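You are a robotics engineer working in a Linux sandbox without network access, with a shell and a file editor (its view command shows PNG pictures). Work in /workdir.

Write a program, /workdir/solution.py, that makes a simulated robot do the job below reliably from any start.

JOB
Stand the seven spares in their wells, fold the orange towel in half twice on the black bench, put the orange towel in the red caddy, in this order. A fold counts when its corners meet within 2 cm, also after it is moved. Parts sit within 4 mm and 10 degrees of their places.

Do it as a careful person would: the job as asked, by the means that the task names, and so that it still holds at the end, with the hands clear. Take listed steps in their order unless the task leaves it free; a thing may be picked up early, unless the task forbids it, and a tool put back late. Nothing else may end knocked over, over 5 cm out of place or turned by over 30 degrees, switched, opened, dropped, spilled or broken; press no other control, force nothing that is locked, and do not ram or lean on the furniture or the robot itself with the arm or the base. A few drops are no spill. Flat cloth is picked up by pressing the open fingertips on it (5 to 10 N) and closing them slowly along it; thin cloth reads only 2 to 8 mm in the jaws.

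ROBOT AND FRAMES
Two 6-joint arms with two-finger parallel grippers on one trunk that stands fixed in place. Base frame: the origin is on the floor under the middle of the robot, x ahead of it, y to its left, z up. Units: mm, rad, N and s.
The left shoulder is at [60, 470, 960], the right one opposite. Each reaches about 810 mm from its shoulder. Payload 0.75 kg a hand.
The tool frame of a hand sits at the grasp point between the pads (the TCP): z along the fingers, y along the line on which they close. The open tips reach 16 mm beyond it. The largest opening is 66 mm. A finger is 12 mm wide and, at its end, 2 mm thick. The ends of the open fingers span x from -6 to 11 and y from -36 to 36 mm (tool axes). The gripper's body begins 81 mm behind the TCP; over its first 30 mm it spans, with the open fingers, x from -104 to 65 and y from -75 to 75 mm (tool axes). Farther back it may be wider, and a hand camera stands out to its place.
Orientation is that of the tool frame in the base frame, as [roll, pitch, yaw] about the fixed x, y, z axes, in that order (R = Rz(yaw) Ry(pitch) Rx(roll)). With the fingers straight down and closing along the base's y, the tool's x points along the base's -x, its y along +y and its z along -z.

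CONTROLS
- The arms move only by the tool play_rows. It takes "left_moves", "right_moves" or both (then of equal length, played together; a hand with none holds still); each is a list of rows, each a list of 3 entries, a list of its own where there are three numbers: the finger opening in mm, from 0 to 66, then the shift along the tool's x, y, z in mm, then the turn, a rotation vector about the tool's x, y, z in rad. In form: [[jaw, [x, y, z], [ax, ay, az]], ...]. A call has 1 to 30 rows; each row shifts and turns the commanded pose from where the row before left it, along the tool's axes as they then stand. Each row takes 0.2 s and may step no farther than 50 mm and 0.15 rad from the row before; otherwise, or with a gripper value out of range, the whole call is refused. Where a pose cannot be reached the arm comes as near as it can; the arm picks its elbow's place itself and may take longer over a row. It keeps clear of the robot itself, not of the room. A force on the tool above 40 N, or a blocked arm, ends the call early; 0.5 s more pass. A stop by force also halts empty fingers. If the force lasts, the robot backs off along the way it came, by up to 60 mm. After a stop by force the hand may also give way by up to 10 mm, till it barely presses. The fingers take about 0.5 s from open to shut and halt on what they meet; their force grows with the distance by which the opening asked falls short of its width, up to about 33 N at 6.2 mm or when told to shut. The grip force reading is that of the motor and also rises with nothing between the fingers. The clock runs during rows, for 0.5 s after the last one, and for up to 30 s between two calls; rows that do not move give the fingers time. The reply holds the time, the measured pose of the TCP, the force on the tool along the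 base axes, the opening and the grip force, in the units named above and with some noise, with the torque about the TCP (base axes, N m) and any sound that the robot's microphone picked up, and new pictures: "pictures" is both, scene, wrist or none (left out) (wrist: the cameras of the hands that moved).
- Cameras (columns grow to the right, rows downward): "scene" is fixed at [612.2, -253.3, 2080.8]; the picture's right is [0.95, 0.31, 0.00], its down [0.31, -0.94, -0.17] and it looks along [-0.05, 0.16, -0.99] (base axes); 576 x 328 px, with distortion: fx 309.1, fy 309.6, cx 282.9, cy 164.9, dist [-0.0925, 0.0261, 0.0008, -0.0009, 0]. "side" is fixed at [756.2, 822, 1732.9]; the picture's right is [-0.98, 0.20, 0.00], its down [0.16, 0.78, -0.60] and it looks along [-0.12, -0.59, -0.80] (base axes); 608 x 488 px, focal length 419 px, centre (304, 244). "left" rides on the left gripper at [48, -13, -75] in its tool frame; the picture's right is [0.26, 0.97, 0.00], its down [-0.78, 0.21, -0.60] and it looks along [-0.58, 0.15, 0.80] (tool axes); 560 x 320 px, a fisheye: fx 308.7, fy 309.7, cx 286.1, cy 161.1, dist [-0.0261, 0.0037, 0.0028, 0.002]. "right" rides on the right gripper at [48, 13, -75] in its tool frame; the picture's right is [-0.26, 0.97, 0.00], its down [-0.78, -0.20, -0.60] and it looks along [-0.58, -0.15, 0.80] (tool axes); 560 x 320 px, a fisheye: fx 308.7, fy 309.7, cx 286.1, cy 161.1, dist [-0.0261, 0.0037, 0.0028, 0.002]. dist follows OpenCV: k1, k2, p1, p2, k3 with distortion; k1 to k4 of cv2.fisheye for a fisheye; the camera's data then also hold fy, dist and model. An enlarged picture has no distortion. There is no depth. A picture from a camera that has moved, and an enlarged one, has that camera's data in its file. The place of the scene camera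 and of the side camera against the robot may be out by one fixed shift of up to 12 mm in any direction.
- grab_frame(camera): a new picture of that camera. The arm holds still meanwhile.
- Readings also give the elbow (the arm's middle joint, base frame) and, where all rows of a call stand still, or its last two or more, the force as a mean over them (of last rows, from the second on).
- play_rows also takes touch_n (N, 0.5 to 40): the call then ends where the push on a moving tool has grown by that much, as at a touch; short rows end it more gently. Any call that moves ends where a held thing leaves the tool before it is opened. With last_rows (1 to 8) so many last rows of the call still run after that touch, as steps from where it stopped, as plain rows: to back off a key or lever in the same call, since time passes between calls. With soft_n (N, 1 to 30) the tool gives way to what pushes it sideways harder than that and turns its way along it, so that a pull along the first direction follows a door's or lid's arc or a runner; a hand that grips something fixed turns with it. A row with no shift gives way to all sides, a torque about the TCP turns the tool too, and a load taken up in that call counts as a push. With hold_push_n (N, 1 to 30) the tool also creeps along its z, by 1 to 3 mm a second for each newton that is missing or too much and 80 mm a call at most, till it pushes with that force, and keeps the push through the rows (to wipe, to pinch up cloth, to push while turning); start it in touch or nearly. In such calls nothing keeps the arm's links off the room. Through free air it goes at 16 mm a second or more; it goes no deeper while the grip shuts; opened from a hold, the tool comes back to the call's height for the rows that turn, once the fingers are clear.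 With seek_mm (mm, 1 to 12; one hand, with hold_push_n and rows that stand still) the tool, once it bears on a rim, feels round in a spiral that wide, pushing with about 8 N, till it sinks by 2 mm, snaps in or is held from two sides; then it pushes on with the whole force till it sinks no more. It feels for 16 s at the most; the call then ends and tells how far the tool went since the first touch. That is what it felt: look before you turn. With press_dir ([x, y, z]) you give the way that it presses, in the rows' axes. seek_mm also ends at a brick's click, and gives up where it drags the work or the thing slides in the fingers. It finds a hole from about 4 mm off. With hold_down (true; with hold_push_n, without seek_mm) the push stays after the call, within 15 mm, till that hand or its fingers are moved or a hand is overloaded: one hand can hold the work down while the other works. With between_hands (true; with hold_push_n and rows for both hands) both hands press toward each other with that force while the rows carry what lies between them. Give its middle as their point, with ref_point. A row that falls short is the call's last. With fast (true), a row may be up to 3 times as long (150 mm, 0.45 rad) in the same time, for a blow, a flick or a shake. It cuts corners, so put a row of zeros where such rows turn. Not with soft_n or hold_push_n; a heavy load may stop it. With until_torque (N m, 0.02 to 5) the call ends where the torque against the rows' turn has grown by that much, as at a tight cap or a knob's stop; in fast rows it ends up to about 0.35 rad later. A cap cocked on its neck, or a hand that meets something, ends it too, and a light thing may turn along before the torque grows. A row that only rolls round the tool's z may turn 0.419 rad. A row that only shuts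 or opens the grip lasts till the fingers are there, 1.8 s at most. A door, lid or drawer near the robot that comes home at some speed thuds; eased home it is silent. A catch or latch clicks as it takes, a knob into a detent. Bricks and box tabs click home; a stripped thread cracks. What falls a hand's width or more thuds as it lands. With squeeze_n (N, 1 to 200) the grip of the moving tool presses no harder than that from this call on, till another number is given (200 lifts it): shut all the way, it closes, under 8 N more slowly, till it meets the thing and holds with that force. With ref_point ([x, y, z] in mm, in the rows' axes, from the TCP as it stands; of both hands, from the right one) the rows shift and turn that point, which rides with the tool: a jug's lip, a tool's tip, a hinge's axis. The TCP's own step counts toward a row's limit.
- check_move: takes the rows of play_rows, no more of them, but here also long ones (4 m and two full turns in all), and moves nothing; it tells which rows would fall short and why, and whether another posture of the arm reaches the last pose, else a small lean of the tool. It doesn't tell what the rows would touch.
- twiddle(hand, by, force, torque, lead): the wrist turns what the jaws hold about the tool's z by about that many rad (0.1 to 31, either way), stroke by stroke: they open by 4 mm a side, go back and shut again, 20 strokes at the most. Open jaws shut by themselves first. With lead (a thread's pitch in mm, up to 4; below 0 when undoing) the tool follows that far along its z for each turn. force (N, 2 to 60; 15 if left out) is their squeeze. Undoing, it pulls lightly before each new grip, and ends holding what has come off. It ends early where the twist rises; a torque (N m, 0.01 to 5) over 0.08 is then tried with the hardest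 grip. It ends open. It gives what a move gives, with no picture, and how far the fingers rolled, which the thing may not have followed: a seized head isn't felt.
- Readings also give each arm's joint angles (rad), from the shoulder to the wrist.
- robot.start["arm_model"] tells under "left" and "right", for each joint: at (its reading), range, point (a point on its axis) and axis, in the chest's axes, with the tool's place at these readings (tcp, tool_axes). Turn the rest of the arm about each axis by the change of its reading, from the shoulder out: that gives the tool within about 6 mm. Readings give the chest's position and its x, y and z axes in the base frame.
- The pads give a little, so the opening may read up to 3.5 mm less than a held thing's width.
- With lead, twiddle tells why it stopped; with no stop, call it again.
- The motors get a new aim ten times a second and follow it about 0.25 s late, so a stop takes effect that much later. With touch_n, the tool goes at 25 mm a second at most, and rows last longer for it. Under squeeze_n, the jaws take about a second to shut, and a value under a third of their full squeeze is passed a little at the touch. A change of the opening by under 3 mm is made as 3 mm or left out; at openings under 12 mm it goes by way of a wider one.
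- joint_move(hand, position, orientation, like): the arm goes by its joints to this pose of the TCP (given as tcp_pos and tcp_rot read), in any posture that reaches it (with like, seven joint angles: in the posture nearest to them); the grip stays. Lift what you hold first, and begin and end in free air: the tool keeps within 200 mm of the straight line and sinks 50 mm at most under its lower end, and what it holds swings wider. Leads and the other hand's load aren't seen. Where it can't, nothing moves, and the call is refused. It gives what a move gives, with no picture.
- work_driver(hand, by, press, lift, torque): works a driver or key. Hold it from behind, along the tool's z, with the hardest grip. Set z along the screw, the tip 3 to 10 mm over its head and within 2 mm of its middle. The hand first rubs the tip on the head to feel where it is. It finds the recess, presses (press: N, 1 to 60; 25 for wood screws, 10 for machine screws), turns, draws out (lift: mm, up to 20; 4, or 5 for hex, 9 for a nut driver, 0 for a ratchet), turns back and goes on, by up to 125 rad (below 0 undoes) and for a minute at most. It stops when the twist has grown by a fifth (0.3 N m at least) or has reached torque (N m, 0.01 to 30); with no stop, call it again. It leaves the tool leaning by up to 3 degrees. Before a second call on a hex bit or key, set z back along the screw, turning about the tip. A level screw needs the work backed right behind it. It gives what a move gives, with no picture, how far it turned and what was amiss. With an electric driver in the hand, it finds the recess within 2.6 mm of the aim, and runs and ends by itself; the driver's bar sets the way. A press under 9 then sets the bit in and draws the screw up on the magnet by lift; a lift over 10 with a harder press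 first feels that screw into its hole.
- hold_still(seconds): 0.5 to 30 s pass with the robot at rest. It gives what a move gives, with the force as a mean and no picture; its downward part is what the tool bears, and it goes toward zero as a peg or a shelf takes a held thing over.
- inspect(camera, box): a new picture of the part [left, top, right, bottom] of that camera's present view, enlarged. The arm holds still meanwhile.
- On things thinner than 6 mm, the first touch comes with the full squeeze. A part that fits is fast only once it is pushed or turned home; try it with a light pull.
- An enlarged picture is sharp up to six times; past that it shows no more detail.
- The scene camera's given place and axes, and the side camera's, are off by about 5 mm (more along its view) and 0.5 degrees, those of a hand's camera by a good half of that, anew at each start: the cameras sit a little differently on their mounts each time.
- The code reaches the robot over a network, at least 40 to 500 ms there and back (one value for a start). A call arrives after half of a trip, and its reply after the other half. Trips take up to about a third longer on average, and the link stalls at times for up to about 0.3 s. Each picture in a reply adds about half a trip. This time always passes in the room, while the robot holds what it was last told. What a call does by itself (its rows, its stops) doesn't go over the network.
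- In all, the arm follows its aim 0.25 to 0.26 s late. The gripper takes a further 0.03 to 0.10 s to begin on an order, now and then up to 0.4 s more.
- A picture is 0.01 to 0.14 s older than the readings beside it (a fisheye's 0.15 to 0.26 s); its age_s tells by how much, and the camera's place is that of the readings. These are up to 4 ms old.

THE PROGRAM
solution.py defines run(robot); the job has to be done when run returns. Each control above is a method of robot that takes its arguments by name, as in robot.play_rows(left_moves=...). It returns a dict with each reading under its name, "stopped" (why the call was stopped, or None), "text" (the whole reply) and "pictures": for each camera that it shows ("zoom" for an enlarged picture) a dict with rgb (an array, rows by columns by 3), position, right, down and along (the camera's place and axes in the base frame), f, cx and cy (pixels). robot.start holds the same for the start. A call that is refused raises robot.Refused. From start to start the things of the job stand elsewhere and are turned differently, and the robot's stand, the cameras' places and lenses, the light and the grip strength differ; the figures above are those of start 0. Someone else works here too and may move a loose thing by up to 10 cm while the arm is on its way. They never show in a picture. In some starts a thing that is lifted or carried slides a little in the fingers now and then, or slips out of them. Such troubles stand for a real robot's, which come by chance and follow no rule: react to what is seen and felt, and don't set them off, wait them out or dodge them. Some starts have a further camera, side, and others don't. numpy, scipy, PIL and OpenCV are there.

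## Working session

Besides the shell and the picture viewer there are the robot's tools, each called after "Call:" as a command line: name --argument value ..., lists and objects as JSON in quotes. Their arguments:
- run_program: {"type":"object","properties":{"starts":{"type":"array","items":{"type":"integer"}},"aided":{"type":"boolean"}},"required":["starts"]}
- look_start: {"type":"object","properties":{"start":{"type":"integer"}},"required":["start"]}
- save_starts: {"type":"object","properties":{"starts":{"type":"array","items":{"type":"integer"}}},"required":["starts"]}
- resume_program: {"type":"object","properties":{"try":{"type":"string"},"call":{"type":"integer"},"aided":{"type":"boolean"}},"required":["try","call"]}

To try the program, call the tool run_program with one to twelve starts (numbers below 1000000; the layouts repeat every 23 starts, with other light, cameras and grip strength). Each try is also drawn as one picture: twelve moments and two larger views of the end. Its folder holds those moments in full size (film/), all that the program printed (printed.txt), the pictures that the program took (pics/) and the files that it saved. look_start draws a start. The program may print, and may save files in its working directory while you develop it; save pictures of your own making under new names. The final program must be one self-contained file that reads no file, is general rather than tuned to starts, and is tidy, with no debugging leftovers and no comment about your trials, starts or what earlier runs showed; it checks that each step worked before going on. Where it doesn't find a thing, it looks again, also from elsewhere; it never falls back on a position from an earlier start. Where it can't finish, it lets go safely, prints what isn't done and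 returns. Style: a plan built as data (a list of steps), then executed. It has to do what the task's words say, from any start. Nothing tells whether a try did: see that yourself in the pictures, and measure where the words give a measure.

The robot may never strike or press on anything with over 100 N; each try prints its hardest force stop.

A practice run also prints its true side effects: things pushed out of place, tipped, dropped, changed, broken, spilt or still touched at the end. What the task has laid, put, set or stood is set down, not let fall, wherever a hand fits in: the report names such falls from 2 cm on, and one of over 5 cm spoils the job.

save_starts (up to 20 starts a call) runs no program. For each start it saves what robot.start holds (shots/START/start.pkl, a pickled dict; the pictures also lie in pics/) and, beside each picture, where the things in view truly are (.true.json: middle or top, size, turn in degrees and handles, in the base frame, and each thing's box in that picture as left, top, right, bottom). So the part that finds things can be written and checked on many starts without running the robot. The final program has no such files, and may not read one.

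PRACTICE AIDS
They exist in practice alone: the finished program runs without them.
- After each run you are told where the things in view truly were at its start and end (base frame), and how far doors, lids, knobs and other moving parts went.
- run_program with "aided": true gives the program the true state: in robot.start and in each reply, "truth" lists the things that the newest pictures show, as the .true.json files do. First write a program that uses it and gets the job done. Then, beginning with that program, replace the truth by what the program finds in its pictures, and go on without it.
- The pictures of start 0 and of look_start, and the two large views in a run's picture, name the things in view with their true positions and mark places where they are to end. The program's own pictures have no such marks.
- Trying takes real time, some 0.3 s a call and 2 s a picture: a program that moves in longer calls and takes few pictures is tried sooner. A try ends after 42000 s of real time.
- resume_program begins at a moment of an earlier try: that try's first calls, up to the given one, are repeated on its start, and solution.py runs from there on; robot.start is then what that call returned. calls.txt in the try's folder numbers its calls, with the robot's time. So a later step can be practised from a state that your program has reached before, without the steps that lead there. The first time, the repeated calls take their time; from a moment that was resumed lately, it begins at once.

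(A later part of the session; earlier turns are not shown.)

```bash
cd /workdir && cat src/50_kinematics.py src/60_survey.py src/70_rig.py src/80_scene.py
```

```text
# ---------------------------------------------------------------- arm kinematics

class Linkage:
    """The geometry of one arm: waist, shoulder, elbow and a three-axis wrist."""

    def __init__(self, model, chest):
        joints = [i for i, (low, high) in enumerate(model["range"]) if high > low]
        undo, points, axes = Pose(chest), [], []
        for i in joints:
            point, axis = np.array(model["point"][i]), unit(model["axis"][i])
            points.append(undo(point))
            axes.append(np.round(undo.R @ axis))
            back = turn(-axis * model["at"][i])
            undo = undo * Pose(point - back @ point, back)
        self.joints, self.points = joints, np.array(points)
        self.signs, self.axes = np.sum(axes, axis=1), np.abs(axes)
        self.limits = np.sort(np.array(model["range"])[joints] * self.signs[:, None])
        self.tcp = undo(model["tcp"])
        self.shoulder = self.points[1]
        self.upper = self.points[2] - self.points[1]
        self.fore = length(self.points[4] - self.points[2])
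        self.hand = length(self.tcp - self.points[4])
        self.span = length(self.upper) + self.fore

    def chain(self, q):
        """The tool's pose, and each joint's place and axis, at these joint angles."""
        pose, points, axes = Pose(), [], []
        for point, axis, angle in zip(self.points, self.axes, q):
            points.append(pose(point))
            axes.append(pose.R @ axis)
            R = turn(axis * angle)
            pose = pose * Pose(point - R @ point, R)
        return pose * Pose(self.tcp), np.array(points), np.array(axes)

    def forward(self, q):
        return self.chain(q)[0]

    def jacobian(self, q, point=None):
        pose, points, axes = self.chain(q)
        return np.vstack([np.cross(axes, (pose.p if point is None else point) - points).T, axes.T])

    def inverse(self, pose):
        """Joint angles for a tool pose, with the elbow up and the wrist bent downward."""
        wrist = pose.p - self.hand * pose.R[:, 2] - self.shoulder
        upper, slant = length(self.upper), math.atan2(self.upper[0], self.upper[2])
        far = float(np.clip(length(wrist), 60.0, self.span - 1e-6))
        bend = math.acos((far ** 2 - upper ** 2 - self.fore ** 2) / (2 * upper * self.fore))
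        lift = math.atan2(self.fore * math.sin(bend), upper + self.fore * math.cos(bend))
        waist, elbow = heading(wrist), bend + slant
        shoulder = math.atan2(length(wrist[:2]), wrist[2]) - lift - slant
        W = (about_z(waist) @ turn([0, shoulder + elbow, 0])).T @ pose.R
        return np.array([waist, shoulder, elbow, math.atan2(W[1, 2], W[0, 2]),
                         math.acos(np.clip(W[2, 2], -1, 1)), math.atan2(W[2, 1], -W[2, 0])])

    def ease(self, pose):
        """How far the pose is from the limits of the arm, in rad; negative where it can't be held well."""
        q = self.inverse(pose)
        stretch = (self.span - 8 - length(pose.p - self.hand * pose.R[:, 2] - self.shoulder)) / 100
        return float(min(np.min(q - self.limits[:, 0]) - 0.12, np.min(self.limits[:, 1] - q) - 0.12,
                         q[4] - 0.2, 1.9 - abs(q[3]), stretch))


# ---------------------------------------------------------------- calibration

def carried(lever):
    """Maps a nudge about one point to the same motion about a point that lies lever away."""
    shift = np.eye(6)
    shift[:3, 3:] = np.cross(np.eye(3), lever).T
    return shift


def in_axes(R):
    return np.kron(np.eye(2), R)


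class Survey:
    """Joint least-squares estimate of the joints' offsets, the cameras' mounts, the bench's height and the landmarks."""

    JITTER = np.diag([0.35, 0.35, 0.35, 0.002, 0.002, 0.002]) ** 2

    def __init__(self, links):
        self.links, self.blocks, self.sightings = links, {}, []
        self.mean, self.sigma, self.x = np.zeros(0), np.zeros(0), np.zeros(0)
        self.spread = np.zeros((0, 0))
        for hand in links:
            self.declare(("joints", hand), np.zeros(6), [0.02, 0.02, 0.02, 0.05, 0.04, 0.05])
            self.declare(("base", hand), np.zeros(3), [3.0, 3.0, 2.0])
            self.declare(("mount", hand), np.zeros(6), [2.5, 2.5, 3.0, 0.006, 0.006, 0.006])
        self.declare(("mount", "scene"), np.zeros(6), [9, 9, 14, 0.01, 0.01, 0.01])

    def declare(self, key, mean, sigma):
        self.blocks[key] = slice(len(self.x), len(self.x) + len(mean))
        self.mean, self.x = np.append(self.mean, mean), np.append(self.x, mean)
        self.sigma = np.append(self.sigma, sigma)
        self.spread = block_diag(self.spread, np.diag(np.square(sigma)))

    def __getitem__(self, key):
        return self.x[self.blocks[key]]

    @property
    def bench(self):
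        return float(self["bench"][0])

    def new_landmark(self, pose, sigma=30.0):
        """Registers a thing that stands on the bench and returns its key."""
        if "bench" not in self.blocks:
            self.declare("bench", [pose.p[2]], [60.0])
        key = ("landmark", len(self.blocks))
        self.declare(key, [pose.p[0], pose.p[1], heading(pose.R[:, 0])], [sigma, sigma, 0.2])
        return key

    def landmark(self, key):
        x, y, angle = self[key]
        return Pose([x, y, self.bench], about_z(angle))

    def camera(self, source):
        """The true pose of the camera that took a picture, and how the unknowns nudge it."""
        name, q, given = source
        mount = given.nudged(self["mount", name])
        if q is None:
            return mount, {("mount", name): np.eye(6)}
        q = q + self["joints", name]
        tool = self.links[name].forward(q)
        pose = tool * mount
        return pose.shifted(self["base", name]), {("mount", name): in_axes(tool.R), ("base", name): np.eye(6, 3),
                                                  ("joints", name): self.links[name].jacobian(q, pose.p)}

    def slope(self, source, point, key=None):
        """How the unknowns nudge a thing at this point against the camera."""
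        camera, nudges = self.camera(source)
        slope = np.zeros((6, len(self.x)))
        for block, nudge in nudges.items():
            slope[:, self.blocks[block]] = -carried(point - camera.p) @ nudge
        slope[2, self.blocks["bench"]] = 1
        if key:
            slope[[0, 1, 5], self.blocks[key]] = np.eye(3)
        return slope

    def jitter(self, view, point):
        shift = carried(point - view.pose.p)
        return shift @ self.JITTER @ shift.T * (0.1 if view.source[1] is None else 1.0)

    def freedom(self, view, point, key=None, extra=None):
        """How far from its expected pose a thing may appear in this picture."""
        slope = self.slope(view.source, point, key)
        spread = 2 * (slope @ self.spread @ slope.T + self.jitter(view, point))
        return np.linalg.cholesky(spread if extra is None else spread + extra @ extra.T)

    def add(self, key, fit):
        """Takes in a sighting of a landmark and solves anew."""
        view, to_camera = fit.view, in_axes(fit.view.pose.R.T)
        soften = np.linalg.inv(np.eye(6) + fit.firmness @ self.jitter(view, fit.pose.p))
        self.sightings.append((key, view.source, view.pose.inverse() * fit.pose,
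                               to_camera @ soften @ fit.firmness @ to_camera.T, to_camera @ soften @ fit.push))
        self.solve()
        self.refresh(view)

    def refresh(self, view):
        view.pose = self.camera(view.source)[0]
        return view

    def withdraw(self, view):
        """Forgets what was seen in this picture."""
        self.sightings = [sighting for sighting in self.sightings if sighting[1] is not view.source]
        self.solve()

    def solve(self):
        for _ in range(6):
            if self.improve() < 0.02:
                break

    def improve(self):
        normal, push = np.diag(self.sigma ** -2.0), (self.mean - self.x) / self.sigma ** 2
        for sighting in self.sightings:
            key, source, seen, firmness, pull = sighting
            camera, thing = self.camera(source)[0], self.landmark(key)
            slope = in_axes(camera.R.T) @ self.slope(source, thing.p, key)
            pull = pull - firmness @ (camera.inverse() * thing).minus(seen)
            misfit = pull @ np.linalg.solve(firmness + np.diag([1e-3] * 3 + [10.0] * 3), pull)
            weight = 1.0 if sighting is self.sightings[-1] else 1 / (1 + misfit / 30)
            normal += weight * slope.T @ firmness @ slope
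            push += weight * slope.T @ pull
        self.spread = np.linalg.inv(normal)
        step = self.spread @ push
        self.x = self.x + step
        return float(np.max(np.abs(step) / self.sigma))


# ---------------------------------------------------------------- moving and looking

HANDS = ("left", "right")
OPEN = 66.0
FINGERS_DOWN = np.diag([-1.0, 1.0, -1.0])
STICTION = np.array([4.5, 10, 7, 2, 1.5, 3.5]) / 1000  # rad by which a joint trails its command


class Unfinished(Exception):
    """A step that can't be completed."""


def hand_axes(facing, lean=(0.0, 0.0, 0.0)):
    """Fingers down with the camera looking along the heading facing, then leaned so that the tips swing along lean."""
    return turn(np.cross(lean, UP)) @ about_z(facing) @ FINGERS_DOWN


class Arm:
    """One arm's state. Poses are true ones, save aim, which is the pose last commanded."""

    def __init__(self, name, link, survey):
        self.name, self.link, self.survey = name, link, survey
        self.jaw, self.aim, self.trim = OPEN, None, np.zeros(6)
        self.sag = np.array([0.011, 0.055, 0.009])
        self.doubt = np.diag([0, 0, 0, 0, 0, 0, 0.003, 0.015, 0.002]) ** 2

    def read(self, reply):
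        self.read_pose = Pose(reply[self.name + "_tcp_pos"],
                              Rotation.from_euler("xyz", reply[self.name + "_tcp_rot"]).as_matrix())
        self.q = self.link.inverse(self.read_pose)
        self.width = reply[self.name + "_width"]
        self.force = np.array(reply.get(self.name + "_mean force", reply[self.name + "_contact_force"]))

    @property
    def offsets(self):
        return self.survey["joints", self.name]

    @property
    def pose(self):
        return self.link.forward(self.q + self.offsets).shifted(self.survey["base", self.name])

    def joints_for(self, pose):
        """What the joints read when the tool truly stands at this pose."""
        return self.link.inverse(pose.shifted(-self.survey["base", self.name])) - self.offsets

    def loads(self, q):
        """How far each of the sag's terms lets the joints hang below their command."""
        loads = np.zeros((6, 3))
        loads[1, :2] = 1.0, length((self.link.chain(q)[1][4] - self.link.shoulder)[:2]) / 1000 - 0.4
        loads[2, 2] = math.sin(q[1] + q[2])
        return loads

    def droop(self, q):
        return self.loads(q) @ self.sag

    def command(self, pose):
        q = self.joints_for(pose)
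        return q - self.droop(q)

    @property
    def goal(self):
        """The true pose that the present command asks for."""
        q = self.link.inverse(self.aim) - self.trim
        return self.link.forward(q + self.droop(q) + self.offsets).shifted(self.survey["base", self.name])

    def forget_aim(self):
        """Guesses the command from the readings, after the robot has changed it by itself."""
        self.aim, self.trim = self.link.forward(self.q - self.droop(self.q)), np.zeros(6)
        self.doubt = block_diag(np.diag([12, 12, 12, 0.025, 0.025, 0.025]) ** 2, self.doubt[6:, 6:])

    def learn_aim(self):
        """With the hand at rest in free air, corrects the command and the sag by the readings."""
        q = self.link.inverse(self.aim) - self.trim
        jacobian = self.link.jacobian(q)
        slope = np.column_stack([np.eye(6), jacobian @ self.loads(q)])
        noise = jacobian * (0.004 + 0.5 * (STICTION - np.abs(self.trim)))
        gain = self.doubt @ slope.T @ np.linalg.inv(slope @ self.doubt @ slope.T + noise @ noise.T)
        step = gain @ jacobian @ (self.q - q - self.droop(q))
        self.aim, self.sag = self.aim.nudged(step[:6]), self.sag + step[6:]
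        self.doubt = self.doubt - gain @ slope @ self.doubt

    def ease(self, *poses):
        return min(self.link.ease(pose) for pose in poses)

    def outward(self, point):
        return unit(at_height(np.asarray(point) - self.link.shoulder, 0))

    def polar(self, pose):
        """A pose as bearing, radius and height round the waist, with the hand's lean and spin against that bearing."""
        away = pose.p - self.link.shoulder
        R = about_z(-heading(away)) @ pose.R
        axis = np.cross(-UP, R[:, 2])
        swing = unit(axis) * math.atan2(length(axis), -R[2, 2])
        return np.array([heading(away), length(away[:2]), pose.p[2], swing[0], swing[1],
                         heading(-(turn(-swing) @ R)[:, 0])])

    def from_polar(self, polar):
        bearing, radius, z, swing_x, swing_y, spin = polar
        return Pose(at_height(self.link.shoulder + radius * level(bearing), z),
                    about_z(bearing) @ turn([swing_x, swing_y, 0]) @ about_z(spin) @ FINGERS_DOWN)

    def line_to(self, end):
        start = self.goal
        return lambda s: start.toward(end, s)

    def swing_to(self, *stops):
        polars = np.array([self.polar(pose) for pose in (self.goal, *stops)])
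        return lambda s: self.from_polar([np.interp(s * len(stops), range(len(polars)), part) for part in polars.T])

    def raised(self, pose, by):
        """The pose lifted, and drawn in as far as the arm's reach asks."""
        pose = pose.shifted(UP * by)
        wrist = pose.p - self.link.hand * pose.R[:, 2] - self.link.shoulder
        excess = length(wrist[:2]) - math.sqrt((self.link.span - 10) ** 2 - wrist[2] ** 2)
        return pose.shifted(-max(excess, 0) * unit(at_height(wrist, 0)))

    def rest_pose(self):
        """Folded over the robot's own stand, out of the overhead camera's way."""
        return self.from_polar([-math.copysign(1.45, self.link.shoulder[1]), 230, self.link.shoulder[2] + 70, 0, 0, 0])


class Rig:
    """The robot's controls, in calibrated terms."""

    def __init__(self, robot):
        self.robot, start = robot, robot.start
        links = {hand: Linkage(start["arm_model"][hand], start["chest position"]) for hand in HANDS}
        self.survey = Survey(links)
        self.arms = [Arm(hand, links[hand], self.survey) for hand in HANDS]
        self.lenses = {name: View(picture) for name, picture in start["pictures"].items()}
        self.read(start)
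        for arm in self.arms:
            arm.forget_aim()
            arm.mount = arm.read_pose.inverse() * self.lenses[arm.name].pose

    def read(self, reply):
        self.reply = reply
        for arm in self.arms:
            arm.read(reply)

    def play(self, commands, jaws=None, **options):
        """Plays lists of joint commands, one list per arm; returns why they were stopped, or None."""
        count = len(next(iter(commands.values())))
        for first in range(0, count, 30):
            moves = {}
            for arm, joints in commands.items():
                rows = moves[arm.name + "_moves"] = []
                for i in range(first, min(first + 30, count)):
                    aim = arm.aim if joints[i] is None else arm.link.forward(joints[i])
                    step, arm.aim = arm.aim.inverse() * aim, aim
                    arm.jaw = arm.jaw if jaws is None else float(np.clip(jaws[i], 0, OPEN))
                    rows.append([arm.jaw, np.round(step.p, 4).tolist(), np.round(turn_of(step.R), 6).tolist()])
            self.read(self.robot.play_rows(**moves, **options))
            stopped = self.reply["stopped"] or next((key for key in self.reply if "out of reach" in key), None)
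            for arm in commands:
                if "hold_push_n" not in options and length(arm.aim.p - arm.read_pose.p) > 50:
                    stopped = stopped or "the arm did not follow"
                if stopped or "hold_push_n" in options:
                    arm.forget_aim()
            if stopped:
                note("STOPPED", stopped, self.reply.get(stopped))
                return stopped
        return None

    def follow(self, paths, speed=200.0, rest=1, touching=False, **options):
        """Moves arms together along paths, each a function from 0..1 to true poses, easing in and out."""
        marks = np.linspace(0, 1, 41)
        cost = np.full(40, 1e-6)
        for path in paths.values():
            poses = [path(s) for s in marks]
            steps = np.array([b.minus(a) for a, b in zip(poses, poses[1:])])
            cost = np.maximum.reduce([cost, np.linalg.norm(steps[:, :3], axis=1) / (0.2 * speed),
                                      np.linalg.norm(steps[:, 3:], axis=1) / min(0.125, speed / 1000)])
        total = np.append(0, np.cumsum(cost))
        count = int(math.ceil(total[-1])) + 2
        pace = np.minimum(1, np.minimum(np.arange(count) + 1, count - np.arange(count)) / 3)
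        stations = np.interp(np.cumsum(pace) / pace.sum() * total[-1], total, marks)
        commands = {}
        for arm, path in paths.items():
            before, commands[arm] = arm.command(path(0)), []
            for s in stations:
                q = arm.command(path(s))
                arm.trim, before = np.clip(arm.trim + 2 * (q - before), -STICTION, STICTION), q
                commands[arm].append(q + arm.trim)
            commands[arm] += [None] * rest
        stopped = self.play(commands, **options)
        if not stopped and not touching:
            for arm in paths:
                arm.learn_aim()
        return stopped

    def line(self, arm, pose, speed=120.0, **options):
        return self.follow({arm: arm.line_to(pose)}, speed, **options)

    def swing(self, arm, pose, speed=210.0, **options):
        return self.follow({arm: arm.swing_to(pose)}, speed, **options)

    def settle(self, goals, within=1.5, tries=4):
        """Corrects the commands till each arm stands at its goal."""
        for _ in range(tries):
            errors = {arm: goal.minus(arm.pose) for arm, goal in goals.items()}
            paths = {arm: arm.line_to(arm.goal.nudged(0.8 * error)) for arm, error in errors.items()
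                     if length(error * [1, 1, 0.5, 40, 40, 40]) > within}
            if not paths or self.follow(paths, 60.0):
                return

    def grip(self, arms, jaw, rows=3, **options):
        return self.play({arm: [None] * rows for arm in arms}, [jaw] * rows, **options)

    def park(self, *arms):
        """Draws arms up and in, then round to their rest."""
        paths = {}
        for arm in arms:
            rest = arm.rest_pose()
            if length(arm.pose.p - rest.p) > 40:
                paths[arm] = arm.swing_to(arm.from_polar([arm.polar(arm.goal)[0], *arm.polar(rest)[1:]]), rest)
        if paths:
            self.follow(paths, 210.0, rest=0)

    def calibrated(self, view, arm):
        """Gives a picture its camera's true pose and, for a hand's camera, the fingers' shade."""
        view.source = (arm.name, arm.q, arm.mount) if arm else ("scene", None, self.lenses["scene"].pose)
        self.survey.refresh(view)
        if arm:
            view.hidden = finger_shade(view, arm.pose.inverse() * view.pose, arm.width, 2.5)
        return view

    def look(self, arm=None):
        """A new picture from an arm's camera, or from the overhead one."""
        name = arm.name if arm else "scene"
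        reply = self.robot.grab_frame(camera=name)
        return self.with_pose(View(reply["pictures"][name]), arm)

    def with_pose(self, view, arm):
        if arm:
            arm.q = arm.link.inverse(view.pose * arm.mount.inverse())
        return self.calibrated(view, arm)

    def zoom(self, points, arm=None, margin=15.0):
        """An enlarged picture that takes in these points."""
        name = arm.name if arm else "scene"
        wide = self.calibrated(copy.copy(self.lenses[name]), arm)
        pixels = wide.pixels(np.atleast_2d(points))
        pad = margin * wide.focal[0] / length(np.mean(np.atleast_2d(points), axis=0) - wide.pose.p)
        middle = np.clip((pixels.min(axis=0) + pixels.max(axis=0)) / 2, 0, wide.size)
        half = np.maximum(np.ptp(pixels, axis=0) / 2 + pad, wide.size / 12)
        box = np.concatenate([np.maximum(middle - half, 0), np.minimum(middle + half, wide.size)])
        reply = self.robot.inspect(camera=name, box=[int(round(v)) for v in box])
        return self.with_pose(View(reply["pictures"]["zoom"]), arm)


# ---------------------------------------------------------------- the workplace

class Workplace:
    """What is known of the bench and the things on it."""

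    def __init__(self, robot):
        self.rig = Rig(robot)
        self.survey, self.arms = self.rig.survey, self.rig.arms
        self.caddy_key = None

    @property
    def bench(self):
        return self.survey.bench

    @property
    def caddy(self):
        return self.survey.landmark(self.caddy_key)


def caddy_corners(pose):
    return pose(np.column_stack([CORNER_SIGNS * CADDY_HALF, np.full(4, CADDY_RIM / 2)]))


def find_caddy(work):
    """Finds the caddy, and by it the bench's height, from overhead."""
    rig = work.rig
    for _ in range(3):
        rig.park(*work.arms)
        for rough in spot_caddy(rig.look())[:3]:
            view = rig.zoom(caddy_corners(rough), margin=30)
            ray = np.append(unit(rough.p - view.pose.p), np.zeros(3))
            fit = fit_caddy(view, rough, np.column_stack([loose(6, 6, 0, 0.01, 0.03), 40 * ray]))
            if fit.score > 0.45:
                work.caddy_key = work.survey.new_landmark(fit.pose)
                work.survey.add(work.caddy_key, fit)
                return
    raise Unfinished("the red caddy was not found")


def sight_caddy(work, view):
    """Fits the caddy in a picture and, where that works, improves the calibration by it."""
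    fit = fit_caddy(view, work.caddy, work.survey.freedom(view, work.caddy.p, work.caddy_key))
    good = fit.score > 0.45 and fit.share > 0.12 and fit.strain < 6
    note("caddy", view.source[0], fit.score, fit.share, fit.strain, good)
    if good:
        work.survey.add(work.caddy_key, fit)
    return good


def aimed(arm, eye, target, roll=0.0):
    """The tool pose that puts the hand's camera at eye with the target showing between the fingertips."""
    sight = arm.mount.R @ unit([0.0, -0.2, 1.0])
    wanted = unit(target - eye)
    R = hand_axes(heading(wanted))
    axis = np.cross(R @ sight, wanted)
    R = turn(wanted * roll) @ turn(unit(axis) * math.asin(length(axis))) @ R
    return Pose(eye - R @ arm.mount.p, R)


def calibration_pose(work, arm, target, steepest):
    """The reachable view of a target that tells most about the arm, or else the one that looks down most steeply."""
    survey, bearing = work.survey, heading(target - arm.link.shoulder)
    best = (-np.inf, None)
    for swing, radius, height, roll in itertools.product(
            (-0.9, -0.45, 0, 0.45, 0.9), (220, 330, 440, 540), (230, 320, 410), (-0.7, 0, 0.7)):
        eye = at_height(arm.link.shoulder + radius * level(bearing + swing), work.bench + height)
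        pose = aimed(arm, eye, target, roll)
        steepness = height / length(target - eye)
        if arm.ease(pose) < 0.1 or steepness < 0.38 or not in_free_air(work, arm, pose):
            continue
        slope = survey.slope((arm.name, arm.link.inverse(pose), arm.mount), eye)[:, :survey.blocks["mount", "scene"].start]
        spread = slope @ survey.spread[:slope.shape[1], :slope.shape[1]] @ slope.T
        gain = np.linalg.slogdet(spread + survey.JITTER)[1] - length(target - eye) / 500
        best = max(best, (min(steepness, 0.85) - abs(roll) - abs(swing) if steepest else gain, pose), key=lambda b: b[0])
    return best[1]


def in_free_air(work, arm, pose):
    """Whether a hand at this pose is well clear of the bench's things, the robot's stand and the other arm's rest."""
    others = [other.rest_pose().p for other in work.arms if other is not arm]
    over_stand = pose.p[0] < 260 and abs(pose.p[1]) < 700
    return (pose.p[2] > work.bench + (200 if over_stand else 145) and length((pose.p - others[0])[:2]) > 330
            and length((pose.p - arm.link.shoulder)[:2]) > 200)


def calibrate(work, arm, count=7):
    """Looks at the caddy from several sides to learn the arm's joint offsets and its camera's mount."""
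    rig, views = work.rig, []
    for attempt in range(count + 4):
        target = work.caddy([0, 60 - 7 * attempt, RACK_TOP])
        rig.swing(arm, calibration_pose(work, arm, target, steepest=attempt == 0), rest=2)
        far = length(arm.pose.p - target) > 400
        view = rig.zoom(caddy_corners(work.caddy), arm, 40 if views else 90) if far else rig.look(arm)
        if sight_caddy(work, view):
            views.append(view)
        if len(views) == count:
            break
    if len(views) < 4:
        raise Unfinished(f"the {arm.name} hand's camera can't make out the caddy")
    for view in views:
        work.survey.withdraw(view)
        sight_caddy(work, work.survey.refresh(view))
```

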